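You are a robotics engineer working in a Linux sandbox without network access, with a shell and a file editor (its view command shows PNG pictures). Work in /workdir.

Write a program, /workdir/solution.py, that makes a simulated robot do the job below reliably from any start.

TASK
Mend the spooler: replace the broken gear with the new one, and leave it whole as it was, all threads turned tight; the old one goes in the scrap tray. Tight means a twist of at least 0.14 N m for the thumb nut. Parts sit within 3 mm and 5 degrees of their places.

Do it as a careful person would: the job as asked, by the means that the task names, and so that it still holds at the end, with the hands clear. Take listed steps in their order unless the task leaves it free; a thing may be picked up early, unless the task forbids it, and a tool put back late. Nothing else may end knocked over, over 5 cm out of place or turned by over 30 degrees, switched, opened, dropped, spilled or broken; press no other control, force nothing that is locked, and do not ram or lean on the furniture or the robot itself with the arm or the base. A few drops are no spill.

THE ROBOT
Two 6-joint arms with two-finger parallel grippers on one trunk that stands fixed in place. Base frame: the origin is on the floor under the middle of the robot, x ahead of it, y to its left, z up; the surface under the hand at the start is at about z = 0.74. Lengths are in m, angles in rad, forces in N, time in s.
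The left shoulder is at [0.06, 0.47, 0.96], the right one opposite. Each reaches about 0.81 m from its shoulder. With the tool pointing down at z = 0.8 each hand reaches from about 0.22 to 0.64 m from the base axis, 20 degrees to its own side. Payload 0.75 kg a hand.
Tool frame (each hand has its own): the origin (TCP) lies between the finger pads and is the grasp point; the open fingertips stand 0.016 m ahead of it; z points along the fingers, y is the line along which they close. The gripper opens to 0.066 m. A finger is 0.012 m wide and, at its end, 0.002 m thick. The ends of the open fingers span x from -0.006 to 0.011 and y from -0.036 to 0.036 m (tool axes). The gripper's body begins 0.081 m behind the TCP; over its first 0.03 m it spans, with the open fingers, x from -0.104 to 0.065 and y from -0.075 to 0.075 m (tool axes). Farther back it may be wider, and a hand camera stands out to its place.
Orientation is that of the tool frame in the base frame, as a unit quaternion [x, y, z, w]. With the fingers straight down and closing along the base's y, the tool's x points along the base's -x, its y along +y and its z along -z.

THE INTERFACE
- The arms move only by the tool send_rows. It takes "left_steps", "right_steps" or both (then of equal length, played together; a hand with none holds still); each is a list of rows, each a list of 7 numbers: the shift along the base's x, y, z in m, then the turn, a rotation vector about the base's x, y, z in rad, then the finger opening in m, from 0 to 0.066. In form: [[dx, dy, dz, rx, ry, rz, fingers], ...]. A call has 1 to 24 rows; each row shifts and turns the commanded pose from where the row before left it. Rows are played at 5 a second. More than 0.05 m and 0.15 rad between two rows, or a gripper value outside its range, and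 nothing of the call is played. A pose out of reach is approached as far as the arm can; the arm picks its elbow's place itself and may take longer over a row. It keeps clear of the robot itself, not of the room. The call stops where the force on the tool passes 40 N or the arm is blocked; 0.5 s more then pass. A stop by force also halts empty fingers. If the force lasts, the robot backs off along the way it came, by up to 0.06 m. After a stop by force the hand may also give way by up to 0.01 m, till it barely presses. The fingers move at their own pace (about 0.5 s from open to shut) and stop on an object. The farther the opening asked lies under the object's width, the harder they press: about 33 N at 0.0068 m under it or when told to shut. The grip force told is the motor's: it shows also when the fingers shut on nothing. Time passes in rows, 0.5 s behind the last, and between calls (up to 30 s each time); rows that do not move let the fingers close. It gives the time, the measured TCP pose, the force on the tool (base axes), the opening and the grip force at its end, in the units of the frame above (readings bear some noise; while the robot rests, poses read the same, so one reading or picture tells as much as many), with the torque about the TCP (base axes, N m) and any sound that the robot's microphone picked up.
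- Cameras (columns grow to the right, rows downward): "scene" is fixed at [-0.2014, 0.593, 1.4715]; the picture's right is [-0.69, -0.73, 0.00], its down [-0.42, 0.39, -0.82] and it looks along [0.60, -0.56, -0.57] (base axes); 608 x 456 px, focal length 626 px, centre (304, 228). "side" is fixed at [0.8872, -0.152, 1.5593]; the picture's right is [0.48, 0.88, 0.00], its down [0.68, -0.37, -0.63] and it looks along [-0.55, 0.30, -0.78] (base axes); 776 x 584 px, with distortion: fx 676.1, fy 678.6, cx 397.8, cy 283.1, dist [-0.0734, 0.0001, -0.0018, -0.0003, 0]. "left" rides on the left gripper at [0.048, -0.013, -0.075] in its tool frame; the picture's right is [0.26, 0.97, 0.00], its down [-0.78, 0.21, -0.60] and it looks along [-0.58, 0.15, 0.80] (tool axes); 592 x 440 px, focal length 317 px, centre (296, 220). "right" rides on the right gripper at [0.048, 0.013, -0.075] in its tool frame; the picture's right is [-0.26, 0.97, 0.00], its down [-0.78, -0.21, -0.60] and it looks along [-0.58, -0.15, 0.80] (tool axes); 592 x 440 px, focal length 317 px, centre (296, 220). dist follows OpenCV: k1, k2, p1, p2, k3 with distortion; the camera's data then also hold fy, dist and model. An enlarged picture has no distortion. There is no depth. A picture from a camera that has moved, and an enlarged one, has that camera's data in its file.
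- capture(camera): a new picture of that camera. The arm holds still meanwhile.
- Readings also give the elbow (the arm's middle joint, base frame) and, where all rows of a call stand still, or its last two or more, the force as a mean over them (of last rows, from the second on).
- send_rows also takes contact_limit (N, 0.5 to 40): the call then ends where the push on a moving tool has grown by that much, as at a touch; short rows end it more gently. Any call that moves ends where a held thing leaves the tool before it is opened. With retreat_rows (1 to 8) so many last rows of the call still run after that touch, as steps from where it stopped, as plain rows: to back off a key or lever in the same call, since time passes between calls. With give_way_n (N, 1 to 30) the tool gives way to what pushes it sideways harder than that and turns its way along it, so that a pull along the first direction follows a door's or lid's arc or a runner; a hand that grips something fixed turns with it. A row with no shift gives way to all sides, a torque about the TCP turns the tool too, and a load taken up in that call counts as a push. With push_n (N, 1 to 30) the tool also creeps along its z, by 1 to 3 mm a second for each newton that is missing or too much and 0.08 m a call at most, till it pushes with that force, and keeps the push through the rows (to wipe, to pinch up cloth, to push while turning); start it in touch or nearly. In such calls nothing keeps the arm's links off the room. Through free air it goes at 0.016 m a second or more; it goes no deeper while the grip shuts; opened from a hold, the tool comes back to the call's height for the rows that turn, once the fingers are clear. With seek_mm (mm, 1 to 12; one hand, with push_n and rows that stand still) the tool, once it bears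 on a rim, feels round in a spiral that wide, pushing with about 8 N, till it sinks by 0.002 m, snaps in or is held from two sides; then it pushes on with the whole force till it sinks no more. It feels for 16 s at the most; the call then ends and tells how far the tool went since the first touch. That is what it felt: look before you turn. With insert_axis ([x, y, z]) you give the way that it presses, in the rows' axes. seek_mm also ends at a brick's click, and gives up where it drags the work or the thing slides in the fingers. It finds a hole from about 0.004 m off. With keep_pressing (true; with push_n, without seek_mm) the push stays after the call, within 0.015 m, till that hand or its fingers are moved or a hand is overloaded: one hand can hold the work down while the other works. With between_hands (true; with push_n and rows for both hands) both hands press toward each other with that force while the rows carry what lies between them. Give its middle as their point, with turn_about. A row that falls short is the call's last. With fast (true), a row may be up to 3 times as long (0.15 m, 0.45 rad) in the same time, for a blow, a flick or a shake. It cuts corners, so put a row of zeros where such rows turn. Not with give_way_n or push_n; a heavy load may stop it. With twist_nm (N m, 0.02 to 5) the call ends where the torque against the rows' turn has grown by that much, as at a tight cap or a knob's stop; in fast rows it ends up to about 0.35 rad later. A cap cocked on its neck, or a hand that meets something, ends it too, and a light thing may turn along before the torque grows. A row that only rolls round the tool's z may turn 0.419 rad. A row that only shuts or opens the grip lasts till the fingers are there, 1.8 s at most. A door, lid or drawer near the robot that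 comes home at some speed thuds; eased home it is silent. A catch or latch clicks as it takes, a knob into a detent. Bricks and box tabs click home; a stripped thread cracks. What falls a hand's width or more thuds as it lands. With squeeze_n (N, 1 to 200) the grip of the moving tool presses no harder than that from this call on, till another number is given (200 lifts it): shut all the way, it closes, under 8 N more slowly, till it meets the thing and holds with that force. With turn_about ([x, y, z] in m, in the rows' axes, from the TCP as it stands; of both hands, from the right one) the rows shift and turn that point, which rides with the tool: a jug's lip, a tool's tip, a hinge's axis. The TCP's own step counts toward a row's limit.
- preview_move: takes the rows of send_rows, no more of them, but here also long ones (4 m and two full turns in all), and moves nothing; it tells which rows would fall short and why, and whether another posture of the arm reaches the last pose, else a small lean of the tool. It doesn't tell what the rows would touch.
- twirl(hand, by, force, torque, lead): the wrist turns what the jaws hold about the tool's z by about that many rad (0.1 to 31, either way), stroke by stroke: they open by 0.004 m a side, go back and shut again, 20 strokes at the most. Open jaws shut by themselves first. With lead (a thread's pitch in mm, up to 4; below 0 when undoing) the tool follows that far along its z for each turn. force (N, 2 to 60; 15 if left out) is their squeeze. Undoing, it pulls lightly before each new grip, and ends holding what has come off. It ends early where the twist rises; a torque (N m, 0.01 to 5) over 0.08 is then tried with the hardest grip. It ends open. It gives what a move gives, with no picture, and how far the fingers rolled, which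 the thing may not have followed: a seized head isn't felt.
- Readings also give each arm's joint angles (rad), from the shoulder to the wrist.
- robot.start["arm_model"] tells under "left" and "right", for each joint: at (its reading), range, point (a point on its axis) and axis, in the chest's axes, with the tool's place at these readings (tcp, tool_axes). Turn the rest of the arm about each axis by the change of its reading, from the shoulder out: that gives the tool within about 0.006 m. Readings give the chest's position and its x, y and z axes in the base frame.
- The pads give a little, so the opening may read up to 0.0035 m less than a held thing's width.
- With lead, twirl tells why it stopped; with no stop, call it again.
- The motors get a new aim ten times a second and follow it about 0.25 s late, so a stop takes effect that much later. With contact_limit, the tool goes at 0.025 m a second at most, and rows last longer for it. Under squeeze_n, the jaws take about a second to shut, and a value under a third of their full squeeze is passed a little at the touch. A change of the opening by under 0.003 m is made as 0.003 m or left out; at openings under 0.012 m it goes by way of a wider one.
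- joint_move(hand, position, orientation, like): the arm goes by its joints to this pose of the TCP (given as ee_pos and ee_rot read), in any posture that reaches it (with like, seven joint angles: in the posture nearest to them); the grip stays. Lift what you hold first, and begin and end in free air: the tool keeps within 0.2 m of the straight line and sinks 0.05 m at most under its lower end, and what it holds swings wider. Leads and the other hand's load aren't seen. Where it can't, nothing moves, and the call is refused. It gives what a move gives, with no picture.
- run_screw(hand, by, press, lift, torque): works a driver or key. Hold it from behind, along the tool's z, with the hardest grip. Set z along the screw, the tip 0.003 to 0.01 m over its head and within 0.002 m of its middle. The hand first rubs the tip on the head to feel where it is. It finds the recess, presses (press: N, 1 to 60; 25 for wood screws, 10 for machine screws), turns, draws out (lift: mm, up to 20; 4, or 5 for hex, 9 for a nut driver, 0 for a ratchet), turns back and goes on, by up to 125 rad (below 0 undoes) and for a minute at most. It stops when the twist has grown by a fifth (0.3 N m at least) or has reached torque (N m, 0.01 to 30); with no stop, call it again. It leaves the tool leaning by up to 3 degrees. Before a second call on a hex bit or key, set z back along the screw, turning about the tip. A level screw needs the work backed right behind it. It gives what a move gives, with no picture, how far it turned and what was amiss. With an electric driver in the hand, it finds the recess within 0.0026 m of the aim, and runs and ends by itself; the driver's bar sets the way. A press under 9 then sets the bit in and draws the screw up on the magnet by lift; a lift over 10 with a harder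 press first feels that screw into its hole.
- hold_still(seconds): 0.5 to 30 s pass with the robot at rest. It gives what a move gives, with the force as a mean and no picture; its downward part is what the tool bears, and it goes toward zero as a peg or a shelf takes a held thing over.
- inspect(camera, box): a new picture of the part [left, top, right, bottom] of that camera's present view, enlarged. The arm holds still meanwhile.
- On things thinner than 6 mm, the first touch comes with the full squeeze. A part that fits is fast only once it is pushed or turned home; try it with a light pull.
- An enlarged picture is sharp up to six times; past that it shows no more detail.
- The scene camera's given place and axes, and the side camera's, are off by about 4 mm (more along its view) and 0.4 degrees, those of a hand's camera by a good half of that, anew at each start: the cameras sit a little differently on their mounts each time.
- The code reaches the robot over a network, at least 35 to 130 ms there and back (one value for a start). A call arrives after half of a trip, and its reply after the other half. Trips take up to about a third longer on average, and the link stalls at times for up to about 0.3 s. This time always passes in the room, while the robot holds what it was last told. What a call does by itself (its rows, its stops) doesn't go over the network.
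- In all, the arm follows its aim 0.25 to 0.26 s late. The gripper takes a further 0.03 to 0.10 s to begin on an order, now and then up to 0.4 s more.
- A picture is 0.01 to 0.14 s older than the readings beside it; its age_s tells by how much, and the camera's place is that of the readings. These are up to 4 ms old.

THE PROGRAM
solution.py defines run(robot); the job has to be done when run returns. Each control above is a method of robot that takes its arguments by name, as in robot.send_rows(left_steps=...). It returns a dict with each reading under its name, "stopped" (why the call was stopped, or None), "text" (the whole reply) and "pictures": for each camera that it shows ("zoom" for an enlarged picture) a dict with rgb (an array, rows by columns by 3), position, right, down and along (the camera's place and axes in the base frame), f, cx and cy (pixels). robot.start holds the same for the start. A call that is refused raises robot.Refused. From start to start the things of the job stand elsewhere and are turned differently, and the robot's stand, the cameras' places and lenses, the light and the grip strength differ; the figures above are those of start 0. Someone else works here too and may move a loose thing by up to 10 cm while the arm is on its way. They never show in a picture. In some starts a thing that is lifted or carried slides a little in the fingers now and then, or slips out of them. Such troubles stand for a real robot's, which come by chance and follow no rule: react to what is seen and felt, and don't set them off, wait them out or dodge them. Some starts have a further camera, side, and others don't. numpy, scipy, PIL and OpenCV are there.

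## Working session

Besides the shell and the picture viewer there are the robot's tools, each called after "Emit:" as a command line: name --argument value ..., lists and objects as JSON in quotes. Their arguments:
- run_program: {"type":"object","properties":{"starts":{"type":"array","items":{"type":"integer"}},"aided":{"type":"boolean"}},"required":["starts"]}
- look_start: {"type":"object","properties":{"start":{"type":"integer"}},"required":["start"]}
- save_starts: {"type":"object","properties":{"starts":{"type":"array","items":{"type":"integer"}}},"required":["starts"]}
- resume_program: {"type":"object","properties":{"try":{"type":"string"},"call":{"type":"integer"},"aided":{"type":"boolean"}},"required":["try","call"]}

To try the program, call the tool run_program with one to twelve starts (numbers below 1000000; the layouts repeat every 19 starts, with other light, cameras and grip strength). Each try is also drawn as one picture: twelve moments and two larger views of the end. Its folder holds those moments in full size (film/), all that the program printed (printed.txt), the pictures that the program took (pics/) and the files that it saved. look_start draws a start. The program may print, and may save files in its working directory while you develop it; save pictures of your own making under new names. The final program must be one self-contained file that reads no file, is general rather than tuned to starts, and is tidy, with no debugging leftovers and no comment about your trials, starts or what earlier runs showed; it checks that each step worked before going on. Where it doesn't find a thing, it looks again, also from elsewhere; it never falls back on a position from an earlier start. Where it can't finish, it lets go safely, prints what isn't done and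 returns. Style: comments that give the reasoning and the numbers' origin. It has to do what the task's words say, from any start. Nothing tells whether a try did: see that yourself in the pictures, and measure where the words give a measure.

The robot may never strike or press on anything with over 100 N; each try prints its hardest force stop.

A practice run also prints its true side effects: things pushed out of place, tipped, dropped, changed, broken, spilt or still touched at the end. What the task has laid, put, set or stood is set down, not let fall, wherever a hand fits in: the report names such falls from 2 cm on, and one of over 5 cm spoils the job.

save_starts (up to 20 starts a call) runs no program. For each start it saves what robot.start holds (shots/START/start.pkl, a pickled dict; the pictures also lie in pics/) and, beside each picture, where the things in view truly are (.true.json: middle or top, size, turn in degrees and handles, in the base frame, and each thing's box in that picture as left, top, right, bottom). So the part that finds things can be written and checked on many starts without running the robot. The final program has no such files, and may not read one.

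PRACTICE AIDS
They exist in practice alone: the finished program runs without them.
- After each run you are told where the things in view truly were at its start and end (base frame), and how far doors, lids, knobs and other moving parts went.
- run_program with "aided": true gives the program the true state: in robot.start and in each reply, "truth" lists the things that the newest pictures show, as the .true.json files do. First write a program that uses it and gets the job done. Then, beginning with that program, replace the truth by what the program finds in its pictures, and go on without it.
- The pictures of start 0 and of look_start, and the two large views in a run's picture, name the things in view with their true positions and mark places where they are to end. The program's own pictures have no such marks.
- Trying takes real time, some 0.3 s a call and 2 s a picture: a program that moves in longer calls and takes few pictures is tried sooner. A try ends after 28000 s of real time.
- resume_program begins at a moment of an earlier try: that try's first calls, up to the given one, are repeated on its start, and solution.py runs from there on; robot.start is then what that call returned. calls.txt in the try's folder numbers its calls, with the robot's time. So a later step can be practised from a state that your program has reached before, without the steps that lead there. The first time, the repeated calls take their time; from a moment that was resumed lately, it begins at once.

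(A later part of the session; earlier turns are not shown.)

```bash
cd /workdir; cat src/a_geom.py src/b_mesh.py src/c_vision.py
```

```text
import re

import cv2
import numpy as np
from scipy.spatial.transform import Rotation

MM = 0.001
DEG = np.pi / 180
UP = np.array([0.0, 0.0, 1.0])


# ---------------------------------------------------------------- poses (4 x 4 matrices)

def rot(vector):
    return cv2.Rodrigues(np.array(vector, float))[0]


def rotvec(matrix):
    return cv2.Rodrigues(np.array(matrix, float))[0].ravel()


def pose(R=np.eye(3), p=(0, 0, 0)):
    T = np.eye(4)
    T[:3, :3], T[:3, 3] = R, p
    return T


def shift(x=0.0, y=0.0, z=0.0):
    return pose(p=(x, y, z))


def spin(x=0.0, y=0.0, z=0.0):
    return pose(rot([x, y, z]))


def inv(T):
    return pose(T[:3, :3].T, -T[:3, :3].T @ T[:3, 3])


def apply(T, points):
    return np.asarray(points, float) @ T[:3, :3].T + T[:3, 3]


def nudged(T, step):
    """T shifted by step[:3] and turned about its own origin by step[3:], in the outer axes."""
    return pose(rot(step[3:]) @ T[:3, :3], T[:3, 3] + step[:3])


def gap(A, B):
    """The step that nudges B to A."""
    return np.r_[A[:3, 3] - B[:3, 3], rotvec(A[:3, :3] @ B[:3, :3].T)]


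def norm(v):
    return np.linalg.norm(v, axis=-1)


def unit(v):
    return v / np.maximum(norm(v), 1e-12)[..., None]


def wrap(angle, period=2 * np.pi):
    return (angle + period / 2) % period - period / 2


def yaw_of(T):
    return np.arctan2(T[1, 0] - T[0, 1], T[0, 0] + T[1, 1])


def lean_of(T):
    return np.arccos(np.clip(T[2, 2], -1, 1))


def swing(a, b):
    """The shortest rotation from direction a to direction b."""
    axis = np.cross(a, b)
    return rot(unit(axis) * np.arctan2(norm(axis), a @ b))


# ---------------------------------------------------------------- shapes of the things

# Typical RGB of each surface where it faces up. Only the direction of the contrast between two
# surfaces is used, so the light and the colour cast matter little.
PAINTS = {"table": (105, 122, 145), "teal": (35, 80, 102), "cream": (200, 185, 160),
          "white": (200, 195, 195), "red": (150, 32, 36), "wood": (195, 155, 110),
          "brass": (140, 95, 20), "orange": (185, 80, 35), "grey": (62, 60, 62),
          "steel": (120, 120, 125), "glass": (110, 138, 135), "black": (18, 18, 18)}
PAINT_INDEX = {name: i for i, name in enumerate(PAINTS)}
PAINT_RGB = np.array(list(PAINTS.values()), float)


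class Mesh:
    """Flat four-sided faces, and the edges between them."""

    def __init__(self, quads, paint, edges, sides):
        self.quads, self.paint, self.edges, self.sides = quads, paint, edges, sides
        self.normals = unit(np.cross(quads[:, 2] - quads[:, 0], quads[:, 3] - quads[:, 1]))
        bend = (self.normals[sides[:, 0]] * self.normals[sides[:, 1]]).sum(1)
        self.sharp = bend < np.cos(32 * DEG)

    def __add__(self, other):
        return Mesh(np.r_[self.quads, other.quads], np.r_[self.paint, other.paint],
                    np.r_[self.edges, other.edges], np.r_[self.sides, other.sides + len(self.quads)])

    def moved(self, T):
        return Mesh(apply(T, self.quads), self.paint, apply(T, self.edges), self.sides)


def joined(meshes):
    return sum(meshes[1:], meshes[0])


def loft(rings, paint):
    """A skin over rings of points (mm). The rings run anticlockwise, and follow each other
    outward along the underside, up the flank and inward along the top."""
    a = np.array(rings, float) * MM
    b = np.roll(a, -1, axis=1)
    face = np.arange((len(a) - 1) * a.shape[1]).reshape(len(a) - 1, -1)
    quads = np.stack([a[:-1], b[:-1], b[1:], a[1:]], 2).reshape(-1, 4, 3)
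    edges = np.r_[np.stack([a[1:-1], b[1:-1]], 2).reshape(-1, 2, 3),
                  np.stack([a[:-1], a[1:]], 2).reshape(-1, 2, 3)]
    sides = np.r_[np.stack([face[:-1], face[1:]], 2).reshape(-1, 2),
                  np.stack([np.roll(face, 1, axis=1), face], 2).reshape(-1, 2)]
    return Mesh(quads, np.full(len(quads), PAINT_INDEX[paint]), edges, sides)


def ring(radius, z, y=0.0, angles=np.arange(40) * 9 * DEG):
    return np.c_[radius * np.cos(angles), y + radius * np.sin(angles), np.full(len(angles), z)]


def lathe(profile, paint, y=0.0):
    """A turned body from its (radius, height) profile."""
    return loft([ring(r, z, y) for r, z in profile], paint)


def rounded(x, y0, y1, corner, z):
    """A rectangle from -x to x and y0 to y1 with round corners."""
    arc = np.linspace(0, 90 * DEG, 7 if corner else 1)
    centres = [(x - corner, y1 - corner), (corner - x, y1 - corner),
               (corner - x, y0 + corner), (x - corner, y0 + corner)]
    return np.concatenate([ring(corner, z, cy, arc + k * 90 * DEG) + (cx, 0, 0)
                           for k, (cx, cy) in enumerate(centres)])


def capped(rings, paint):
    """A solid from its rings, closed at both ends."""
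    ends = [np.broadcast_to(np.mean(r, 0), np.shape(r)) for r in (rings[0], rings[-1])]
    return loft([ends[0], *rings, ends[1]], paint)


def block(x, y0, y1, z0, z1, paint, corner=0.0):
    return capped([rounded(x, y0, y1, corner, z) for z in (z0, z1)], paint)


def gear(teeth, under, top, paint, tip=2.0):
    """A module 2 gear, 12 mm thick, with a tooth on its x axis. under and top are the turned
    profiles of its two faces."""
    half = np.array([-1.95, -1.5, -0.6, 0.6, 1.5, 1.95])
    radii = teeth + np.minimum([-2.5, 0, 2, 2, 0, -2.5], tip)
    angles = (np.arange(teeth)[:, None] * 2 * np.pi / teeth + half / radii).ravel()
    profile = [*under, (np.tile(radii, teeth), 0), (np.tile(radii, teeth), 12), *top]
    return loft([ring(r, z, angles=angles) for r, z in profile], paint)


def stroke(points, z, width=1.3):
    """A pen line through (x, y) points."""
    points = np.array(points, float)
    ends = unit(np.diff(points, axis=0))
    along = unit(np.r_[ends[:1], ends[1:] + ends[:-1], ends[-1:]])
    side = np.c_[along[:, 1], -along[:, 0]] * width / 2
    middle = np.r_[points, points[::-1]]
    outline = middle + np.r_[side, -side[::-1]]
    return loft([np.c_[p, np.full(len(p), h)] for p, h in
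                 ((outline, z), (outline, z + 0.02), (middle, z + 0.02))], "white")


# ---------------------------------------------------------------- fitting a shape to a picture

# Brightness and two opponent colours; colour counts more, since shadows change brightness alone.
OPPONENT = np.array([[0.25, 0.35, 0.15], [1.0, -1.0, 0.0], [0.0, -1.0, 1.0]]).T


class View:
    """One picture. Poses in it are given in the camera's axes (right, down, along)."""

    def __init__(self, picture):
        self.rgb = picture["rgb"]
        self.f = picture["f"]
        self.centre = np.array([picture["cx"], picture["cy"]]) - 0.5
        self.size = np.array(self.rgb.shape[1::-1])
        axes = np.array([picture["right"], picture["down"], picture["along"]]).T
        self.camera = pose(Rotation.from_matrix(axes).as_matrix(), picture["position"])
        self.tones = self.rgb.astype(np.float32) @ OPPONENT.astype(np.float32)

    def project(self, points):
        return points[..., :2] / np.maximum(points[..., 2:], 1e-3) * self.f + self.centre

    def rays(self, pixels):
        flat = (np.asarray(pixels, float) - self.centre) / self.f
        return np.concatenate([flat, np.ones_like(flat[..., :1])], -1)

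    def holds(self, pixels, margin=0):
        return ((pixels > margin) & (pixels < self.size - 1 - margin)).all(-1)


def sample(image, pixels):
    pixels = pixels.astype(np.float32)
    return cv2.remap(image, pixels[..., 0], pixels[..., 1], cv2.INTER_LINEAR,
                     borderMode=cv2.BORDER_REPLICATE)


def cast(view, scene, pixels):
    """Depth and index of the nearest face of the scene at each pixel (inf and -1 for none)."""
    faces = np.flatnonzero(((scene.normals * scene.quads[:, 0]).sum(1) < 0)
                           & (scene.quads[..., 2].min(1) > 2 * MM))
    corners = view.project(scene.quads[faces]).astype(np.float32)
    low, high, p = corners.min(1), corners.max(1), pixels.astype(np.float32)
    i, j = np.nonzero((p[:, :1] >= low[:, 0]) & (p[:, :1] <= high[:, 0])
                      & (p[:, 1:] >= low[:, 1]) & (p[:, 1:] <= high[:, 1]))
    a = corners[j] - p[i, None]
    b = np.roll(a, -1, axis=1)
    inside = (a[..., 0] * b[..., 1] - a[..., 1] * b[..., 0] <= 1e-3).all(1)
    i, j = i[inside], faces[j[inside]]
    reach = ((scene.normals[j] * scene.quads[j, 0]).sum(1)
             / np.minimum((scene.normals[j] * view.rays(pixels[i])).sum(1), -1e-9))
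    order = np.argsort(-reach)
    depth, face = np.full(len(pixels), np.inf), np.full(len(pixels), -1)
    depth[i[order]], face[i[order]] = reach[order], j[order]
    return depth, face


class Outline:
    """Points on the edges of a mesh that show in a view, each with the edge's direction and the
    contrast expected across it. around is what else stands in the view, up is the world's up."""

    def __init__(self, view, mesh, T, around=None, up=None, count=900):
        self.view = view
        body = mesh.moved(T)
        scene = body if around is None else body + around
        front = ((body.normals * body.quads[:, 0]).sum(1) < 0)[body.sides]
        drawn = (front[:, 0] != front[:, 1]) | (front[:, 0] & body.sharp)
        edge = np.flatnonzero(drawn & (body.edges[..., 2].min(1) > 10 * MM))
        ends = view.project(body.edges[edge])
        near = ((ends.max(1) > 0) & (ends.min(1) < view.size)).all(1)
        edge, length = edge[near], norm(ends[near, 1] - ends[near, 0])
        run = np.r_[0, np.cumsum(length)]
        marks = np.arange(0.5, run[-1], max(2.0, run[-1] / (2 * count)))
        k = np.searchsorted(run, marks) - 1
        edge, part = edge[k], (marks - run[k]) / length[k]
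        self.edge, self.part = edge, part
        self.along = mesh.edges[edge, 1] - mesh.edges[edge, 0]
        self.points = mesh.edges[edge, 0] + part[:, None] * self.along

        seen, pixels, across = self.placed(T)
        depth, face = cast(view, scene, np.r_[pixels + 0.6 * across, pixels - 0.6 * across])
        depth, face = depth.reshape(2, -1), face.reshape(2, -1)
        # Upright faces get about half the light of level ones.
        up = -view.camera[2, :3] if up is None else up
        light = np.where(face < 0, 1.0, 0.62 + 0.38 * np.clip(scene.normals[face] @ up, -0.5, 1))
        paint = np.where(face < 0, PAINT_INDEX["table"], scene.paint[face])
        tone = PAINT_RGB[paint] * light[..., None] @ OPPONENT
        contrast = tone[0] - tone[1]
        self.contrast = unit(contrast)
        self.paints = paint.T
        nearer = depth < seen[:, 2] - 1.0 * MM - 2 * seen[:, 2] / view.f
        free = ~nearer.all(0) & ~(nearer & (face >= len(body.quads))).any(0)
        self.keep(free & view.holds(pixels, 3) & (norm(contrast) > 14))

    def keep(self, which):
        for name in ("edge", "part", "along", "points", "contrast", "paints"):
            setattr(self, name, getattr(self, name)[which])

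    def placed(self, T):
        """The points in the camera's axes, their pixels and the edge normals in the picture."""
        seen = apply(T, self.points)
        pixels = self.view.project(seen)
        tangent = unit(self.view.project(seen + 1e-3 * self.along @ T[:3, :3].T) - pixels)
        return seen, pixels, np.c_[-tangent[:, 1], tangent[:, 0]]

    def search(self, T, reach):
        """Look across each edge for the three best steps of the expected contrast."""
        _, self.pixels, self.across = self.placed(T)
        offsets = np.arange(-reach - 2, reach + 2.1, 0.5)
        tangent = np.c_[self.across[:, 1], -self.across[:, 0]]
        lines = self.pixels[:, None] + offsets[:, None] * self.across[:, None]
        tones = sum(sample(self.view.tones, lines + s * tangent[:, None]) for s in (-1, 0, 1)) / 3
        tones = cv2.GaussianBlur(tones, (7, 1), 1.4)
        step = tones[:, 4:] - tones[:, :-4]
        score = (step * self.contrast[:, None]).sum(2)
        score -= 0.4 * np.sqrt(np.maximum((step ** 2).sum(2) - score ** 2, 0))
        left, mid, right = score[:, :-2], score[:, 1:-1], score[:, 2:]
        peaks = np.where((mid > left) & (mid >= right) & (mid > 4), mid, 0)
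        best = np.argsort(-peaks, axis=1)[:, :3]
        left, mid, right, peaks = (np.take_along_axis(v, best, 1) for v in (left, mid, right, peaks))
        fine = 0.25 * (right - left) / np.maximum(2 * mid - left - right, 1e-6)
        self.found = offsets[3:-3][best] + np.clip(fine, -0.25, 0.25)
        self.strength = peaks ** 2 / (peaks ** 2 + 9.0 ** 2) * peaks / np.maximum(peaks[:, :1], 1e-6)

    def misses(self, T, spread):
        """For each point: pixels to the edge found, its weight, and how a nudge of T moves it."""
        seen = apply(T, self.points)
        moved = ((self.view.project(seen) - self.pixels) * self.across).sum(1)
        miss = self.found - moved[:, None]
        weight = self.strength / (1 + (miss / spread) ** 2) ** 2
        total = weight.sum(1)
        flat = (self.across * seen[:, :2]).sum(1) / seen[:, 2]
        pull = np.c_[self.across, -flat] * self.view.f / seen[:, 2:]
        return ((weight * miss).sum(1) / np.maximum(total, 1e-9), np.minimum(total, 1),
                np.c_[pull, np.cross(seen - T[:3, 3], pull)])

    def best_shift(self, T, reach, blur):
        """The shift in pixels that lays most of the outline on edges, and how well it then fits."""
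        _, pixels, across = self.placed(T)
        tones = cv2.GaussianBlur(self.view.tones, (0, 0), blur)
        slopes = np.dstack([cv2.Sobel(tones, -1, 1, 0), cv2.Sobel(tones, -1, 0, 1)]) * blur / 4
        slopes = np.pad(slopes, ((reach, reach), (reach, reach), (0, 0)))
        wanted = np.c_[self.contrast * across[:, :1], self.contrast * across[:, 1:]]
        stride, votes = max(1, int(blur)), 0
        chosen = np.flatnonzero(self.view.holds(pixels))[::max(1, len(pixels) // 300)]
        for (x, y), w in zip(np.rint(pixels[chosen]).astype(int), wanted[chosen].astype(np.float32)):
            patch = slopes[y:y + 2 * reach + 1:stride, x:x + 2 * reach + 1:stride]
            votes = votes + np.clip(patch @ w / 25, -0.3, 1)
        if not len(chosen):
            return np.zeros(2), 0.0
        row, column = np.unravel_index(np.argmax(votes), votes.shape)
        return np.array([column, row]) * stride - reach, votes.max() / len(chosen)


class Fit:
    """A mesh's pose T in the camera's axes, with the share of its outline that lies on edges
    (support), the number of such points and the information matrix of the pose."""

    def __init__(self, views, mesh, T, prior, doubt, around=None, up=None, reaches=(8, 4, 2)):
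        """The views share one camera pose. doubt is the prior's information matrix."""
        base = min(view.f for view in views)
        for reach in reaches:
            self.outlines = [Outline(view, mesh, T, around, up) for view in views]
            self.outlines = [o for o in self.outlines if len(o.points) > 5]
            scales = [np.sqrt(o.view.f / base) for o in self.outlines]
            for outline, scale in zip(self.outlines, scales):
                outline.search(T, np.ceil(reach * scale) + 1)
            for spread in np.geomspace(reach, max(reach / 3, 1.0), 5):
                self.information, pull = doubt.copy(), doubt @ gap(prior, T)
                for outline, scale in zip(self.outlines, scales):
                    miss, weight, jacobian = outline.misses(T, spread * scale)
                    # Neighbouring points err alike, so each counts as if good to about 2 pixels.
                    weight = weight / (2 * spread * scale) ** 2
                    self.information += jacobian.T @ (jacobian * weight[:, None])
                    pull += jacobian.T @ (weight * miss)
                T = nudged(T, np.linalg.solve(self.information, pull))
        self.T = T
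        hits = np.concatenate([[0]] + [o.misses(T, 1.5 * s)[1] for o, s in zip(self.outlines, scales)])
        self.support, self.count = hits.mean(), hits.sum()


def doubt_of(metres, radians, axes=np.eye(3)):
    """An information matrix from standard deviations along and about the given axes."""
    both = np.kron(np.eye(2), axes)
    spread = np.r_[np.broadcast_to(metres, 3), np.broadcast_to(radians, 3)]
    return both @ np.diag(spread ** -2.0) @ both.T


def search(view, mesh, T, reach, around=None, up=None, rolls=(0,), blur=2.0):
    """T turned about the camera so that the outline lies on edges, within reach pixels."""
    outline = Outline(view, mesh, T, around, up)
    if len(outline.points) < 20:
        return T, 0.0
    middle = unit(apply(T, outline.points).mean(0))
    found = []
    for roll in rolls:
        rolled = pose(rot(middle * roll)) @ T
        offset, score = outline.best_shift(rolled, int(reach), blur)
        aim = unit(view.rays(view.project(middle) + offset))
        found.append((pose(swing(middle, aim)) @ rolled, score))
    return max(found, key=lambda f: f[1])
```

```bash
cd /workdir; cat src/e_arm.py dev/models.py
```

```text
# ---------------------------------------------------------------- the arms

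DOWN = spin(y=np.pi)        # fingers straight down, closing along y
OPEN = 0.066
JOINTS = [0, 1, 3, 4, 5, 6]  # the readings list a seventh joint that never moves


class Chain:
    """The kinematics of one arm, from the robot's own description of it."""

    def __init__(self, model, chest):
        self.rest = np.array(model["at"])[JOINTS]
        self.low, self.high = np.array(model["range"])[JOINTS].T
        self.axes = unit(np.array(model["axis"])[JOINTS]) @ chest[:3, :3].T
        self.points = apply(chest, np.array(model["point"])[JOINTS])
        self.tool = chest @ pose(rot(rotvec(np.array(model["tool_axes"]).T)), model["tcp"])

    def forward(self, q):
        """The tool's pose at these joint angles, and how each joint nudges it."""
        T, axes, points = np.eye(4), np.zeros((6, 3)), np.zeros((6, 3))
        for i, (axis, point) in enumerate(zip(self.axes, self.points)):
            axes[i], points[i] = T[:3, :3] @ axis, T[:3, :3] @ point + T[:3, 3]
            R = rot(axis * (q[i] - self.rest[i]))
            T = T @ pose(R, point - R @ point)
        T = T @ self.tool
        return T, np.c_[np.cross(axes, T[:3, 3] - points), axes].T

    def inverse(self, T, q):
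        """Joint angles for the pose T, starting from q. Beyond reach the tool leans."""
        scale = np.array([1, 1, 1, 0.05, 0.05, 0.05])
        for _ in range(40):
            now, jacobian = self.forward(q)
            J = jacobian * scale[:, None]
            step = np.linalg.solve(J.T @ J + 1e-6 * np.eye(6), J.T @ (gap(T, now) * scale))
            q = q + step * min(1, 0.3 / max(abs(step).max(), 1e-9))
            if abs(step).max() < 1e-5:
                break
        return q


class Hand:
    """One arm. Poses given to it and by it are true ones: the readings, corrected by the joint
    offsets (zero) and the small rest (local) that its camera has shown."""

    # Half the dead band that friction gives each joint (rad), measured by stepping to and fro.
    PLAY = np.array([2.5, 13.0, 4.0, 2.0, 2.0, 2.0]) * 1e-3
    SAG = np.array([0.0, 4.0, 12.0, 0.0, -2.0, 0.0]) * 1e-3

    def __init__(self, robot, side):
        self.robot, self.side = robot, side
        start = robot.start
        chest = pose(np.array(start["chest axes"]).T, start["chest position"])
        self.chain = Chain(start["arm_model"][side], chest)
        self.shoulder = self.chain.points[1]
        self.q = self.chain.rest
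        self.zero, self.local = np.zeros(6), np.zeros(6)
        # The motors' aim is not told, so it is tracked: aim = joint + bias + a lead within PLAY.
        # At rest the arm hangs below its aim by SAG; an aim near plumb is taken to be plumb.
        self.aim = self.chain.forward(self.q - self.SAG)[0]
        if norm(gap(self.aim, DOWN)[3:]) < 1.5 * DEG:
            self.aim[:3, :3] = DOWN[:3, :3]
        self.bias = self.aimed() - self.q
        self.told_mount = inv(self.chain.tool) @ View(start["pictures"][side]).camera
        self.mount = self.told_mount    # the camera's true pose in the tool frame
        self.order = OPEN               # the opening last asked for
        self.held = None
        self.note(start)

    def note(self, reply):
        """Take in the readings. The joints are rounded coarsely, the position finely: merge them."""
        side = self.side
        q = np.array(reply[side + "_joint angles"])[JOINTS]
        read = pose(Rotation.from_quat(reply[side + "_ee_rot"]).as_matrix(), reply[side + "_ee_pos"])
        self.q = self.merged(q, read, 0.7e-3)
        self.width = reply[side + "_grip_width"]
        self.twist = np.array(reply[side + "_wrist_torque"]) @ read[:3, 2]
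        self.force = np.array(reply.get(side + "_mean force", reply[side + "_ft_force"]))

    def merged(self, q, read, roughness):
        now, jacobian = self.chain.forward(q)
        weight = 0.7e-3 / np.repeat([0.05 * MM, roughness], 3)
        J = jacobian * weight[:, None]
        return q + np.linalg.solve(J.T @ J + np.eye(6), J.T @ (gap(read, now) * weight))

    @property
    def tool(self):
        return nudged(self.chain.forward(self.q + self.zero)[0], self.local)

    @property
    def camera(self):
        return self.tool @ self.mount

    def angles(self, T, near=None):
        near = self.q if near is None else near
        return self.chain.inverse(nudged(T, -self.local), near + self.zero) - self.zero

    def aimed(self):
        return self.chain.inverse(self.aim, self.q)

    def send(self, poses, width=None, **options):
        """Move the aim through these poses, one row each."""
        self.order = self.order if width is None else float(np.clip(width, 0, OPEN))
        for k in range(0, len(poses), 24):
            part = [self.aim] + poses[k:k + 24]
            rows = [[*map(float, gap(b, a)), self.order] for a, b in zip(part, part[1:])]
            reply = self.robot.send_rows(**{self.side + "_steps": rows}, **options)
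            self.note(reply)
            self.aim = part[-1]
            if reply["stopped"] or "push_n" in options:
                # The robot has put the aim where the tool is; the aim's axis stays the row's.
                row = re.search(r"row (\d+)", reply["stopped"] or "")
                axis = part[min(int(row[1]), len(rows)) if row else -1][:3, 2]
                self.aim = self.chain.forward(self.q + self.bias)[0]
                self.aim[:3, :3] = swing(self.aim[:3, 2], axis) @ self.aim[:3, :3]
                break
        return reply

    def follow(self, path, rest=0, pressing=False, **options):
        """Play a list of joint angles, leading every joint through its dead band."""
        begin = last = self.q
        lead = np.clip(self.aimed() - self.q - self.bias, -self.PLAY, self.PLAY)
        poses = []
        for q in path:
            moving = abs(q - last) > 0.3e-3
            lead = np.where(moving, np.sign(q - last) * self.PLAY, lead)
            last = np.where(moving, q, last)
            poses.append(self.chain.forward(q + self.bias + lead)[0])
        reply = self.send(poses + poses[-1:] * rest, **options)
        if not (pressing or reply["stopped"]):
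            # A joint that did not budge has more dead band than thought: push it on next time.
            stuck = abs(self.q - begin) < 0.3 * abs(last - begin)
            ahead = self.aimed() - self.q
            lead = np.clip(ahead - self.bias, -self.PLAY, self.PLAY)
            self.bias = ahead - lead * np.where(stuck, 0.7, 1.0)
        return reply

    def roll(self, angle, step=0.4, **options):
        """Turn about the fingers' axis; positive is clockwise as seen from above."""
        count = int(np.ceil(abs(angle) / step))
        return self.send([self.aim @ spin(z=angle * (k + 1) / count) for k in range(count)], **options)

    def line(self, goal, pace=0.03):
        start, q, path = self.tool, self.q, []
        step = gap(goal, start)
        count = int(np.ceil(max(norm(step[:3]) / pace, norm(step[3:]) / 0.1, 1)))
        for k in range(1, count + 1):
            q = self.angles(nudged(start, step * k / count), q)
            path.append(q)
        return path

    def go(self, goal, pace=0.03, **options):
        return self.follow(self.line(goal, pace), **options)

    def settle(self, goal, across=0.6 * MM, height=1.0 * MM, turn=0.6 * DEG, tries=8):
        """Correct till the tool is at the goal. The wrist joints move in jerks, so once the
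        bearing is near enough they rest and the three big joints do the fine work."""
        for _ in range(tries):
            miss = gap(goal, self.tool)
            askew = norm(miss[3:]) > turn
            if norm(miss[:2]) < across and abs(miss[2]) < height and not askew:
                return True
            if askew or norm(miss[:3]) > 4 * MM:
                self.go(goal)
            else:
                J = self.chain.forward(self.q + self.zero)[1][:3, :3]
                step = np.linalg.solve(J.T @ J + 0.03 ** 2 * np.eye(3), J.T @ miss[:3])
                self.follow([self.q + np.r_[step, 0, 0, 0]])
        return False

    def grip(self, width, **options):
        """Move the fingers alone."""
        return self.send([self.aim] * 2, width, **options)

    def picture(self, box=None):
        if box is None:
            view = View(self.robot.capture(camera=self.side)["pictures"][self.side])
            self.q = self.merged(self.q, view.camera @ inv(self.told_mount), 0.15e-3)
            return view
        return View(self.robot.inspect(camera=self.side, box=box)["pictures"]["zoom"])


def facing(point, heading, lean=0.0):
    """A tool pose with a level closing line. The camera looks toward the heading, and the
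    fingers lean that way."""
    return shift(*point) @ spin(z=heading) @ spin(y=-lean) @ DOWN
P0=dict(px=48,py0=-89,py1=121,pc=14,pz=14,pf=1.2,tx=-37.6,ty=0.,ts=1.0,tz=14.,
  tabx=12,taby0=-111,taby1=143,tabz=4,scr0=-100,scr1=132,scrr=4.8,scrz=6.5,
  postr=6,pinr=3,piny0=-68,piny1=104,pinz=40,gz=16,cgy=58,sgy=-38,cgrec=30.3,
  hubr=11,hubz=60,knoby=48,knobr=9,knobz0=25,knobz=54,knobc=3,armx=7.5,armz0=15.5,armz1=22,bossr=9,
  flr=29.5,flz0=13,flz1=16,c0=20,c1=14,cz=96,chub=11.5,nutr=11.3,nutz=13,nuth=3.3,nutc=2,
  cgph=0.,sgph=0.,
  fa0=6,ft0=2,fz0=16,fa1=18,ft1=25,fb1=18,fx0=0.)
P0.update(px=47.5,py0=-87.6,py1=119.8,pc=13.8,pz=12.84,pf=0.1,tx=-37.87,ty=0.98,tz=14.15,tabx=11.74,taby0=-109.5,taby1=141.8,tabz=4.56,postr=5.9,pinr=3.0,piny0=-67.9,piny1=103.9,pinz=38.9,cgrec=30.27,hubr=10.87,hubz=59.3,knoby=47.9,knobr=9,knobz0=25,knobz=53.9,knobc=3,armx=6.6,armz0=15.8,bossr=9.07,flr=29.1,flz0=13.84,flz1=15.8,c0=18.7,c1=12.06,chub=11.1,nutr=10.77,nutz=12.3,nuth=3.22,nutc=3.6,cgph=0,sgph=11.3)
def letters(P):
    top,bot,mid=3.2,-3.2,0.15
    ar=np.linspace(-90,90,7)*DEG
    bowl=lambda y,x0,x1,w:[(x0,y)]+[((x0+x1)/2+(x1-x0)/2*np.sin(a),y-w+ (x1-x0)/2*0.9*(1-np.cos(a))) for a in ar]+[(x1,y)]
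    L=[[(bot,y),(top,y)] for y in (2.65,-1.4,-10.45,-14.7,-17.1,-32.2,-52.6,-58.25,-64.3)]
    L+=[[(mid,2.65),(mid,-1.4)],[(bot,-3.35),(top,-5.6)],[(bot,-8.3),(top,-6.1)],[(top-.3,-10.9),(bot+.3,-14.3)],
        [(-2.7,-52.6),(-2.7,-56.7)],[(-2.7,-58.25),(-2.7,-62.8)],[(0,-58.25),(0,-62.4)],[(2.7,-58.25),(2.7,-62.6)],[(-.4,-66.6),(bot,-68.6)]]
    L+=[bowl(-17.1,-2.7,2.7,4.45),bowl(-32.2,-0.5,2.7,3.95),bowl(-64.3,-0.3,2.7,4.2)]
    a=np.linspace(0,2*np.pi,17)
    L+=[np.c_[2.75*np.cos(a),y+2.62*np.sin(a)] for y in (-40.65,-47.7)]
    return joined([stroke(np.array(l)*P['ts']+[P['tx'],P['ty']],P['tz'],1.2) for l in L])
P0.update(px=48,py0=-88,py1=120,pc=14,pz=14,pf=1.2,ty=0.9,tz=14.1,taby0=-110,taby1=142,tabx=12,tabz=4,postr=6,postz=30,pinz=39,piny0=-68,piny1=104,
 washr=9,washz=16,axr=5,axz=29.5,studz=44,studr=3,studc=1.2,gh=9,ghz=38,ghc=1.5,shr=6,shz=50,shc=1,sgrec=10.5,cgrec=30.3,recd=1.5,sgph=11.25,
 tip=2,w0=1.95,w1=1.5,w2=.6,root=-2.5,nrec=16.3,nhub=9.3,nbore=5.2,cvx=17,cvy0=-78,cvy1=114,h0=3.5,h1=9.4,h2=9.4,h3=3.6,nutz=13,nutc=3,nutk=.6,nutcr=8)
def gear2(P,teeth,under,top,paint):
    half=np.array([-P['w0'],-P['w1'],-P['w2'],P['w2'],P['w1'],P['w0']])
    radii=teeth+np.array([P['root'],0,P['tip'],P['tip'],0,P['root']])
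    angles=(np.arange(teeth)[:,None]*2*np.pi/teeth+half/radii).ravel()
    profile=[*under,(np.tile(radii,teeth),0),(np.tile(radii,teeth),12),*top]
    return loft([ring(r,z,angles=angles) for r,z in profile],paint)
def m_plate(P):
    f=P['pf']
    plate=capped([rounded(P['px']-i,P['py0']+i,P['py1']-i,P['pc']-i,z) for i,z in ((0,0),(0,P['pz']-f),(f,P['pz']))],'teal')
    M=[plate,letters(P),block(P['tabx'],P['taby0'],P['py0'],0,P['tabz'],'teal'),block(P['tabx'],P['py1'],P['taby1'],0,P['tabz'],'teal')]
    for y in (P['piny0'],P['piny1']):
        M+=[lathe([(P['postr'],14),(P['postr'],P['postz']),(0,P['postz'])],'teal',y),lathe([(P['pinr'],30),(P['pinr'],P['pinz']-1),(P['pinr']-1,P['pinz']),(0,P['pinz'])],'steel',y)]
    M+=[lathe([(P['washr'],14),(P['washr'],P['washz']),(0,P['washz'])],'brass')]
    M+=[lathe([(P['axr'],16),(P['axr'],P['axz']-1.2),(P['axr']-1.2,P['axz']),(P['studr'],P['axz']),(P['studr'],P['studz']-P['studc']),(P['studr']-P['studc'],P['studz']),(0,P['studz'])],'steel')]
    return joined(M)
def m_wheel(P,n):
    rec=P['cgrec'] if n==36 else P['sgrec'];g=P['gz'];d=12-P['recd']
    return gear2(P,n,[(0,0)],[(rec,12),(rec,d),(0,d)],'cream')+lathe([(P['gh'],d),(P['gh'],P['ghz']-g-P['ghc']),(P['gh']-P['ghc'],P['ghz']-g),(P['shr'],P['ghz']-g),(P['shr'],P['shz']-g-P['shc']),(P['shr']-P['shc'],P['shz']-g),(0,P['shz']-g)],'cream')
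def m_base(P):
    return joined([m_plate(P),m_wheel(P,36).moved(shift(0,P['cgy']*MM,P['gz']*MM)@spin(z=P['cgph']*DEG)),m_wheel(P,16).moved(shift(0,P['sgy']*MM,P['gz']*MM)@spin(z=P['sgph']*DEG))])
def m_crank(P):
    r,k,y,c=P['hubr'],P['knobr'],P['knoby'],P['knobc'];h=P['hubz']-38
    return joined([lathe([(0,0),(r,0),(r,h),(0,h)],'red'),block(P['armx'],0,y,P['armz0'],h-.02,'red'),
      lathe([(0,P['armz0']),(P['bossr'],P['armz0']),(P['bossr'],h),(0,h)],'red',y),
      lathe([(0,P['knobz0']),(k,P['knobz0']),(k,P['knobz']-c),(k-c,P['knobz']),(0,P['knobz'])],'wood',y)])
def m_cone(P):
    return lathe([(0,0),(P['chub'],0),(P['chub'],P['flz0']),(P['flr'],P['flz0']),(P['flr'],P['flz1']),(P['c0'],P['flz1']),(P['c1'],P['cz']),(0,P['cz'])],'white')
def m_nut(P):
    return lathe([(P['nuth'],0),(P['nutcr'],0),(P['nutcr'],P['nutc']),(P['nutr'],P['nutc']),(P['nutr'],P['nutz']),(P['nuth'],P['nutz']),(P['nuth'],0)],'brass')
def m_new(P,paint='orange'):
    d=P['recd'];f=[(P['nrec'],0),(P['nrec'],d),(P['nhub'],d),(P['nhub'],0),(P['nbore'],0)]
    return gear2(P,22,f[::-1],[(r,12-z) for r,z in f]+[(P['nbore'],0)],paint)
def m_old(P): return m_new({**P,'tip':-.5,'w2':1.2,'w1':1.25} ,'grey')
def m_cover(P):
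    return block(P['cvx'],P['cvy0'],P['cvy1'],0,6,'glass')
def m_all(P):
    return joined([m_base(P),m_crank(P).moved(shift(0,P['cgy']*MM,38*MM)),m_cone(P).moved(shift(0,P['sgy']*MM,38*MM)),m_nut(P).moved(shift(0,0,36*MM))])
PF=dict(xa0=-1.9,xb0=8.0,za0=16.3,zb0=16.6,y0=0.,t0=1.73,xa1=-19.9,xb1=20.4,y1=5.0,t1=19.2,xo1=18.1,z1=-34.)
def m_fingers(P,w):
    out=[]
    for s in (1,-1):
        tip=[(P['xa0'],P['y0'],P['za0']),(P['xb0'],P['y0'],P['zb0']),(P['xb0'],P['y0']+P['t0'],P['zb0']),(P['xa0'],P['y0']+P['t0'],P['za0'])]
        root=[(P['xa1'],P['y1'],P['z1']),(P['xb1'],P['y1'],P['z1']),(P['xo1'],P['y1']+P['t1'],P['z1']),(P['xa1'],P['y1']+P['t1'],P['z1'])]
        R=[np.array(r)*[1,s,1]+[0,s*w*500,0] for r in (root,tip)]
        out.append(capped([r[::s] for r in R],'black'))
    return joined(out)
def m_knuckles(w):
    out=[]
    for s in (1,-1):
        R=[[(xa,y,z),(xb,y,z),(xb,y+22,z),(xa,y+22,z)] for xa,xb,y,z in ((-22,21,7,-60),(-20,27,6.5,-50),(-18,26,6,-43),(-16,20,5,-33))]
        R=[np.array(r)*[1,s,1]+[0,s*w*500,0] for r in R]
        out.append(capped([r[::s] for r in R],'black'))
    return joined(out)
```

```bash
cd /workdir; cat dev/lib1.py dev/exp4.py dev/exp5.py dev/dv.py
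```

```text
import pickle,time,glob
np.set_printoptions(precision=2,suppress=True,linewidth=220)
def cross_matrix(v): return np.cross(np.eye(3),v)
class Dev:
    def __init__(s,robot): s.r=robot;s.n=0;s.start=robot.start;s.Refused=robot.Refused;s.truth={t['name']:t for t in robot.start.get('truth',[])}
    def __getattr__(s,k):
        f=getattr(s.r,k)
        def g(**kw):
            s.n+=1;r=f(**kw)
            s.truth.update({t['name']:t for t in r.get('truth',[])})
            if r.get('stopped'): print('   [%d] stopped:'%s.n,r['stopped'])
            return r
        return g
class Rig:
    LOCAL=np.repeat([0.6*MM,0.2*DEG],3)**2
    def __init__(s,robot,B):
        s.robot=robot;s.hands={h:Hand(robot,h) for h in ('left','right')};s.B=B
        s.P=np.zeros((30,30));s.P[:6,:6]=np.diag(np.array([.02,.02,.004,.1*DEG,.1*DEG,2*DEG])**2)
        s.last={};s.shots=[]
        for h,k in zip(s.hands.values(),(6,18)):
            h.slot=k;J=h.chain.forward(h.q)[1][:3]
            s.P[k:k+6,k:k+6]=np.linalg.inv(np.diag((np.array([1,1,1.5,3,3,3])*DEG)**-2.)+J.T@J/.005**2)
            s.P[k+6:k+12,k+6:k+12]=np.diag(s.LOCAL);h.seen_from=h.tool
    def fingers(s,h): return (m_fingers(PF,h.width)+m_knuckles(h.width)).moved(inv(h.mount))
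    def find_mount(s,h):
        v=h.picture();T=inv(h.mount)
        f=Fit([v],m_fingers(PF,h.width),T,inv(h.told_mount),doubt_of(.003,.3*DEG),m_knuckles(h.width).moved(T),-T[:3,2],(16,8,4,2,2))
        h.mount=inv(f.T);print('mount',h.side,gap(h.mount,h.told_mount)*[1e3,1e3,1e3,57,57,57],round(f.support,2))
    def look(s,h,mesh,tag='',around=None,reach=0):
        v=h.picture();k=h.slot
        moved=gap(h.tool,h.seen_from);keep=np.exp(-norm(moved[:3])/.1-norm(moved[3:])/.8);h.seen_from=h.tool
        L=slice(k+6,k+12);h.local=h.local*keep;s.P[L]*=keep;s.P[:,L]*=keep;s.P[L,L]+=np.diag(s.LOCAL)*(1-keep**2*0.9)
        cam=h.camera;R=np.kron(np.eye(2),cam[:3,:3].T);lever=np.eye(6);lever[:3,3:]=-cross_matrix(s.B[:3,3]-h.tool[:3,3])
        H=np.zeros((6,30));H[:,:6]=R;H[:,L]=-R@lever;H[:,k:k+6]=H[:,L]@h.chain.forward(h.q+h.zero)[1]
        S=H@s.P@H.T;doubt=np.linalg.inv(S);T0=inv(cam)@s.B;T=T0
        ar=s.fingers(h)
        if around is not None: ar=ar+around
        if reach: T,sc=search(v,mesh,T0,reach,ar,T0[:3,2],np.array([-6,-3,0,3,6])*DEG)
        f=Fit([v],mesh,T,T0,doubt,ar,T[:3,2],(10,6,4,2,2) if reach else (5,3,2))
        d=gap(f.T,T0)
        print('look',tag,'sup',round(f.support,2),int(f.count),'innov',d*[1e3,1e3,1e3,57,57,57])
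        if f.support>0.3:
            K=s.P@H.T@doubt;x=K@d;s.P-=K@(S-np.linalg.inv(f.information))@K.T
            s.B=nudged(s.B,x[:6])
            for g in s.hands.values(): g.zero=g.zero+x[g.slot:g.slot+6];g.local=g.local+x[g.slot+6:g.slot+12]
        s.keep(h,v,tag);return v,f
    def keep(s,h,v,tag):
        s.shots.append(dict(tag=tag,side=h.side,pic=dict(rgb=v.rgb,f=v.f,cx=v.centre[0]+.5,cy=v.centre[1]+.5,position=v.camera[:3,3],right=v.camera[:3,0],down=v.camera[:3,1],along=v.camera[:3,2]),
            told=h.camera if v.f<400 else h.tool@h.mount@inv(h.chain.forward(h.q)[0]@h.told_mount)@v.camera,tool=h.tool,mount=h.mount,B=s.B,width=h.width,truth=dict(s.robot.truth),q=h.q))
    def zoom(s,h,P,size,tag):
        v=View(s.shots[-1]['pic']) if 0 else None
        c=apply(inv(h.camera),P);px=c[:2]/c[2]*317.3+[296,220];w=size/c[2]*317.3/2;hh=w*440/592
        px=np.clip(px,[w,hh],[592-w,440-hh])
        s.keep(h,h.picture([int(px[0]-w),int(px[1]-hh),int(px[0]+w),int(px[1]+hh)]),tag)
    def save(s): pickle.dump(s.shots,open('shots.pkl','wb'))
    def mark(s,name):
        r=s.robot;sh=s.shots;s.robot=None;s.shots=[]
        for h in s.hands.values(): h.robot=None
        pickle.dump((r.n,{k:v for k,v in s.__dict__.items() if k!='hands'},{k:{a:(b.__dict__ if a=='chain' else b) for a,b in h.__dict__.items()} for k,h in s.hands.items()}),open(f'mark_{name}.pkl','wb'))
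        s.robot=r;s.shots=sh
        for h in s.hands.values(): h.robot=r
        print('MARK',name,'call',r.n);s.save()
def restore(robot,path):
    n,d,H=pickle.load(open(path,'rb'));s=Rig.__new__(Rig);s.__dict__.update(d);s.robot=robot;robot.n=n;s.hands={}
    for k,hd in H.items():
        h=Hand.__new__(Hand);h.__dict__.update(hd);c=Chain.__new__(Chain);c.__dict__.update(hd['chain']);h.chain=c;h.robot=robot;s.hands[k]=h
    return s
U=[1e3,1e3,1e3,57.3,57.3,57.3]
def radial(h,p): return np.arctan2(p[1]-h.shoulder[1],p[0]-h.shoulder[0])
def settle(h,T,tag,**kw):
    n=h.robot.n;ok=h.settle(T,**kw);print('settle',tag,ok,h.robot.n-n,gap(T,h.tool)*U)
def up(T,z): return shift(0,0,z)@T
def tr(rig,*names):
    for n in names:
        t=rig.robot.truth.get(n);print('   truth',n,t and {k:v for k,v in t.items() if k in('centre','yaw','tilt')})
def begin(robot):
    c=robot.truth['thumb nut']['centre'];rig=Rig(robot,shift(c[0],c[1],.74))
    h=rig.hands['left' if c[1]>0 else 'right'];o=rig.hands['right' if c[1]>0 else 'left'];sg=1 if c[1]>0 else -1
    o.go(facing([.28,-sg*.45,1.0],0))
    M=m_all(P0);P=lambda x,y,z:apply(rig.B,np.array([x,y,z])*MM)
    h.go(facing(P(-40,20,200),0),rest=1);rig.find_mount(h)
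    rig.look(h,M,'first',reach=60)
    hd=radial(h,P(0,0,0))
    h.go(facing(P(-30,20,180),hd,10*DEG),rest=1);rig.look(h,M,'second')
    h.go(facing(P(0,20*sg,170),-sg*90*DEG),rest=1);rig.look(h,M,'third')
    print('zero',h.zero/DEG,'B',gap(rig.B,shift(c[0],c[1],.74))*U)
    return rig,h
def setdown(rig,h,T,tag):
    h.go(up(T,.012));settle(h,up(T,.012),tag,across=2*MM,height=2*MM,turn=1*DEG)
    r=h.go(up(T,-.008),pace=.002,contact_limit=4)
    print('setdown',tag,gap(h.tool,T)*U,h.force,h.width)
def run(robot):
    robot=Dev(robot);rig,h=begin(robot);P=lambda x,y,z:apply(rig.B,np.array([x,y,z])*MM)
    M=m_all(P0);base=m_base(P0)
    crank=m_crank(P0).moved(shift(0,.058,.038));nut=m_nut(P0).moved(shift(0,0,.036))
    hd=radial(h,P(0,-38,0))
    G=facing(P(0,-38,126),hd);h.go(up(G,.04),width=.05);settle(h,up(G,.04),'pre cone');rig.look(h,M,'pre cone')
    G=facing(P(0,-38,126),hd);h.go(G,pace=.01);settle(h,G,'cone')
    h.grip(0);h.go(up(G,.04),pace=.005)
    D=facing(P(-110,-100,126-38),hd);h.go(up(D,.078));setdown(rig,h,D,'cone');h.grip(.05);h.go(up(D,.05),pace=.01)
    h.go(up(D,.10));G=facing(P(0,58,44+16),-90*DEG)
    h.go(up(G,.13));h.go(up(G,.06),width=.045);settle(h,up(G,.06),'pre crank');rig.look(h,base+crank+nut,'pre crank')
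    G=facing(P(0,58,44+16),-90*DEG);h.go(G,pace=.01);settle(h,G,'crank')
    h.grip(0);h.go(up(G,.04),pace=.005)
    D=facing(P(-90,110,60-38),-90*DEG);h.go(up(D,.078));setdown(rig,h,D,'crank');h.grip(.045);h.go(up(D,.12),pace=.02)
    hd=-130*DEG
    G=facing(P(0,0,55),hd);h.go(up(G,.08),width=.034);h.go(up(G,.025),width=.034);settle(h,up(G,.025),'pre nut');rig.look(h,base+nut,'pre nut')
    G=facing(P(0,0,55),hd);h.go(G,pace=.01);settle(h,G,'nut');rig.look(h,base+nut,'at nut')
    G=facing(P(0,0,55),hd);settle(h,G,'nut')
    rig.mark('nut')
    def st(tag,r): print(tag,'%.1f'%r['time_s'],gap(h.tool,G)*U,'F',h.force,'tw %.3f'%h.twist,'w',h.width,r['left_grasp_force'],'lag6 %.3f'%(h.aimed()-h.q)[5])
    st('grip',h.grip(0))
    for k in range(8): st('step',h.roll(-.04))
    st('roll',h.roll(-np.pi+.32))
    for k in range(14):
        z0=h.tool[2,3];a=h.aim
        if k>=9:
            st('pull',h.go(up(h.tool,.004),pressing=True))
            if h.tool[2,3]-z0>.0025: print('off');break
            st('back',h.send([a]))
        st('open',h.grip(.03));st('ret',h.roll(np.pi));rig.keep(h,h.picture(),f'tw{k}');tr(rig,'thumb nut')
        st('grip',h.grip(0));st('roll',h.roll(-np.pi))
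    h.go(up(h.tool,.02),pace=.005);rig.keep(h,h.picture(),f'off');tr(rig,'thumb nut')
    rig.mark('undone')
def run(robot):
    robot=Dev(robot);rig=restore(robot,'/workdir/runs/013_start8/mark_undone.pkl');h=rig.hands['left'];P=lambda x,y,z:apply(rig.B,np.array([x,y,z])*MM)
    base=m_base(P0)
    h.go(facing(P(0,0,100),-50*DEG));h.go(facing(P(0,0,100),-50*DEG),rest=1);rig.look(h,base,'nut held');rig.zoom(h,apply(h.tool,[0,0,.012]),.05,'nut held z')
    D=facing(P(-90,40,13.5),-60*DEG);h.go(up(D,.086));setdown(rig,h,D,'nut');h.grip(.035);h.go(up(D,.04),pace=.01);rig.keep(h,h.picture(),'nut down');tr(rig,'thumb nut')
    rig.zoom(h,P(-90,40,6),.05,'nut down z')
    h.go(up(D,.10),width=.05)
    G=facing(P(0,14,46.5),-90*DEG);h.go(up(G,.07));h.go(up(G,.03));settle(h,up(G,.03),'pre cover');rig.look(h,base,'pre cover');rig.zoom(h,P(0,0,38),.04,'stud z')
    G=facing(P(0,14,46.5),-90*DEG);h.go(G,pace=.01);settle(h,G,'cover');rig.look(h,base,'at cover')
    G=facing(P(0,14,46.5),-90*DEG);settle(h,G,'cover')
    h.grip(0);print('grip',h.width,gap(h.tool,G)*U,h.force);G=h.tool
    for z in (.004,.008,.012,.018,.03):
        h.go(up(G,z),pace=.003,pressing=True);print('lift',z,gap(h.tool,G)*U,h.force,h.width);rig.keep(h,h.picture(),f'cover {z}');tr(rig,'gear cover','crank gear','spindle gear')
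    D=facing(P(20,290,16.5),-90*DEG);h.go(up(G,.05));h.go(up(D,.08));rig.keep(h,h.picture(),'cover carried');setdown(rig,h,D,'cover');h.grip(.05);h.go(up(D,.08),pace=.02,width=.066);rig.keep(h,h.picture(),'cover down');tr(rig,'gear cover')
    h.go(facing(P(20,290,120),0));rig.keep(h,h.picture(),'cover down2')
    h.go(facing(P(0,290,150),-45*DEG));rig.keep(h,h.picture(),'cover down3')
    rig.mark('cover')
    G=facing(P(0,0,16.5+17.5),-90*DEG);h.go(up(G,.1));h.go(up(G,.035));settle(h,up(G,.035),'pre old');rig.look(h,base,'pre old');rig.zoom(h,P(0,0,28),.07,'old z')
    G=facing(P(0,0,16.5+17.5),-90*DEG);h.go(G,pace=.01);settle(h,G,'old');rig.look(h,base,'at old')
    h.grip(0);print('grip',h.width,gap(h.tool,G)*U,h.force);G=h.tool
    for z in (.004,.008,.012,.02,.035):
        h.go(up(G,z),pace=.003,pressing=True);print('lift',z,gap(h.tool,G)*U,h.force,h.width);rig.keep(h,h.picture(),f'old {z}');tr(rig,'broken gear')
    t=robot.truth['scrap tray']['centre'];D=facing([t[0],t[1],.744+.018],-66*DEG);h.go(up(G,.09));h.go(up(D,.10));setdown(rig,h,D,'old');h.grip(.055);h.go(up(D,.08),pace=.02);rig.keep(h,h.picture(),'old down');tr(rig,'broken gear')
    h.go(up(D,.13),width=.066)
    for k,(p,hd,ln) in enumerate([((0,15,120),0,0),((0,-10,90),-45,0),((0,20,80),-90,10),((-20,15,60),0,35),((0,15,130),-130,0),((0,60,90),-20,0),((0,60,70),-90,35)]):
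        h.go(facing(P(*p),hd*DEG,ln*DEG),rest=1);rig.look(h,base,f'bare{k}')
        for y in (-45,0,70): rig.zoom(h,P(0,y,30),.09 if y else .06,f'bare{k} z{y}')
    h.go(facing(P(0,0,120),-60*DEG))
    rig.mark('bare')
import sys,glob,pickle,time
sys.path.insert(0,'/workdir/dev')
for f in ('src/a_geom.py','src/b_mesh.py','src/c_vision.py','dev/models.py'):
    exec(compile(open('/workdir/'+f).read(),f,'exec'))
from plot import panel,grid
np.set_printoptions(precision=3,suppress=True,linewidth=200)
def draw(view,outline,T,scale=1,gamma=0.8,img=None):
    im=np.uint8(255*(view.rgb[...,::-1]/255.)**gamma) if img is None else img
    if scale!=1 and img is None: im=cv2.resize(im,None,fx=scale,fy=scale,interpolation=cv2.INTER_CUBIC)
    im=np.ascontiguousarray(im)
    _,px,_=outline.placed(T)
    w=outline.misses(T,1.5)[1] if hasattr(outline,'found') else np.ones(len(px))
    for p,v in zip(px,w):
        cv2.circle(im,tuple(np.int32(((p+.5)*scale-.5)*16)),13,(0,255,0) if v>0.4 else (255,0,255),-1,cv2.LINE_AA,4)
    return im
def drawfit(fit,k=0,scale=1): return draw(fit.outlines[k].view,fit.outlines[k],fit.T,scale)
def ld(pat): return pickle.load(open(sorted(glob.glob('/workdir/'+pat))[-1],'rb'))
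def calibrate(build,P,names,groups,rounds=(6,4,3,2,2),sig=1.0,verbose=True):
    """groups: dicts with views,T,prior,doubt, optional around, key (passed to build), up"""
    P=dict(P);Pin=dict(P)
    for reach in rounds:
        keys=set(g.get('key') for g in groups)
        bk=lambda P,k: build(P) if k is None else build(P,k)
        M={k:bk(P,k) for k in keys}
        D={k:[(bk({**P,n:P[n]+0.01},k).edges-M[k].edges)/0.01 for n in names] for k in keys}
        H=np.eye(len(names))/sig**2;b=H@np.array([Pin[n]-P[n] for n in names])
        for g in groups:
            k=g.get('key')
            f=Fit(g['views'],M[k],g['T'],g['prior'],g['doubt'],g.get('around'),g.get('up',g['T'][:3,2]),(reach,))
            g['T']=f.T;g['fit']=f
            A=np.zeros((6+len(names),)*2);A[:6,:6]=g['doubt'];c=np.zeros(6+len(names));c[:6]=g['doubt']@gap(g['prior'],f.T)
            base=min(v.f for v in g['views'])
            for o in f.outlines:
                s=np.sqrt(o.view.f/base)*max(reach/2,1.)
                miss,w,J=o.misses(f.T,s)
                Jp=np.array([((d[o.edge,0]*(1-o.part[:,None])+d[o.edge,1]*o.part[:,None])@f.T[:3,:3].T*J[:,:3]).sum(1) for d in D[k]]).T
                J=np.c_[J,Jp];w=w/4
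                A+=J.T@(J*w[:,None]);c+=J.T@(w*miss)
            K=A[6:,:6]@np.linalg.inv(A[:6,:6])
            H+=A[6:,6:]-K@A[:6,6:];b+=c[6:]-K@c[:6]
        d=np.linalg.solve(H,b)
        for n,x in zip(names,d): P[n]+=x
        if verbose: print(reach,'support',np.mean([g['fit'].support for g in groups]).round(3),'max step',np.abs(d).max().round(3))
    sd=np.sqrt(np.diag(np.linalg.inv(H)))
    if verbose: print(' '.join(f'{n}={P[n]:.2f}({s:.2f})' for n,s in zip(names,sd)))
    return P
def sheet(shots,sel,n=3,fn='/tmp/v.png',gamma=.75):
    ims=[]
    for s in shots:
        if sel(s['tag']):
            i=np.ascontiguousarray(np.uint8(255*(s['pic']['rgb'][...,::-1]/255.)**gamma));cv2.putText(i,s['tag'],(5,430),0,.6,(0,255,255),2);ims.append(i)
    grid(ims,n,fn)
```

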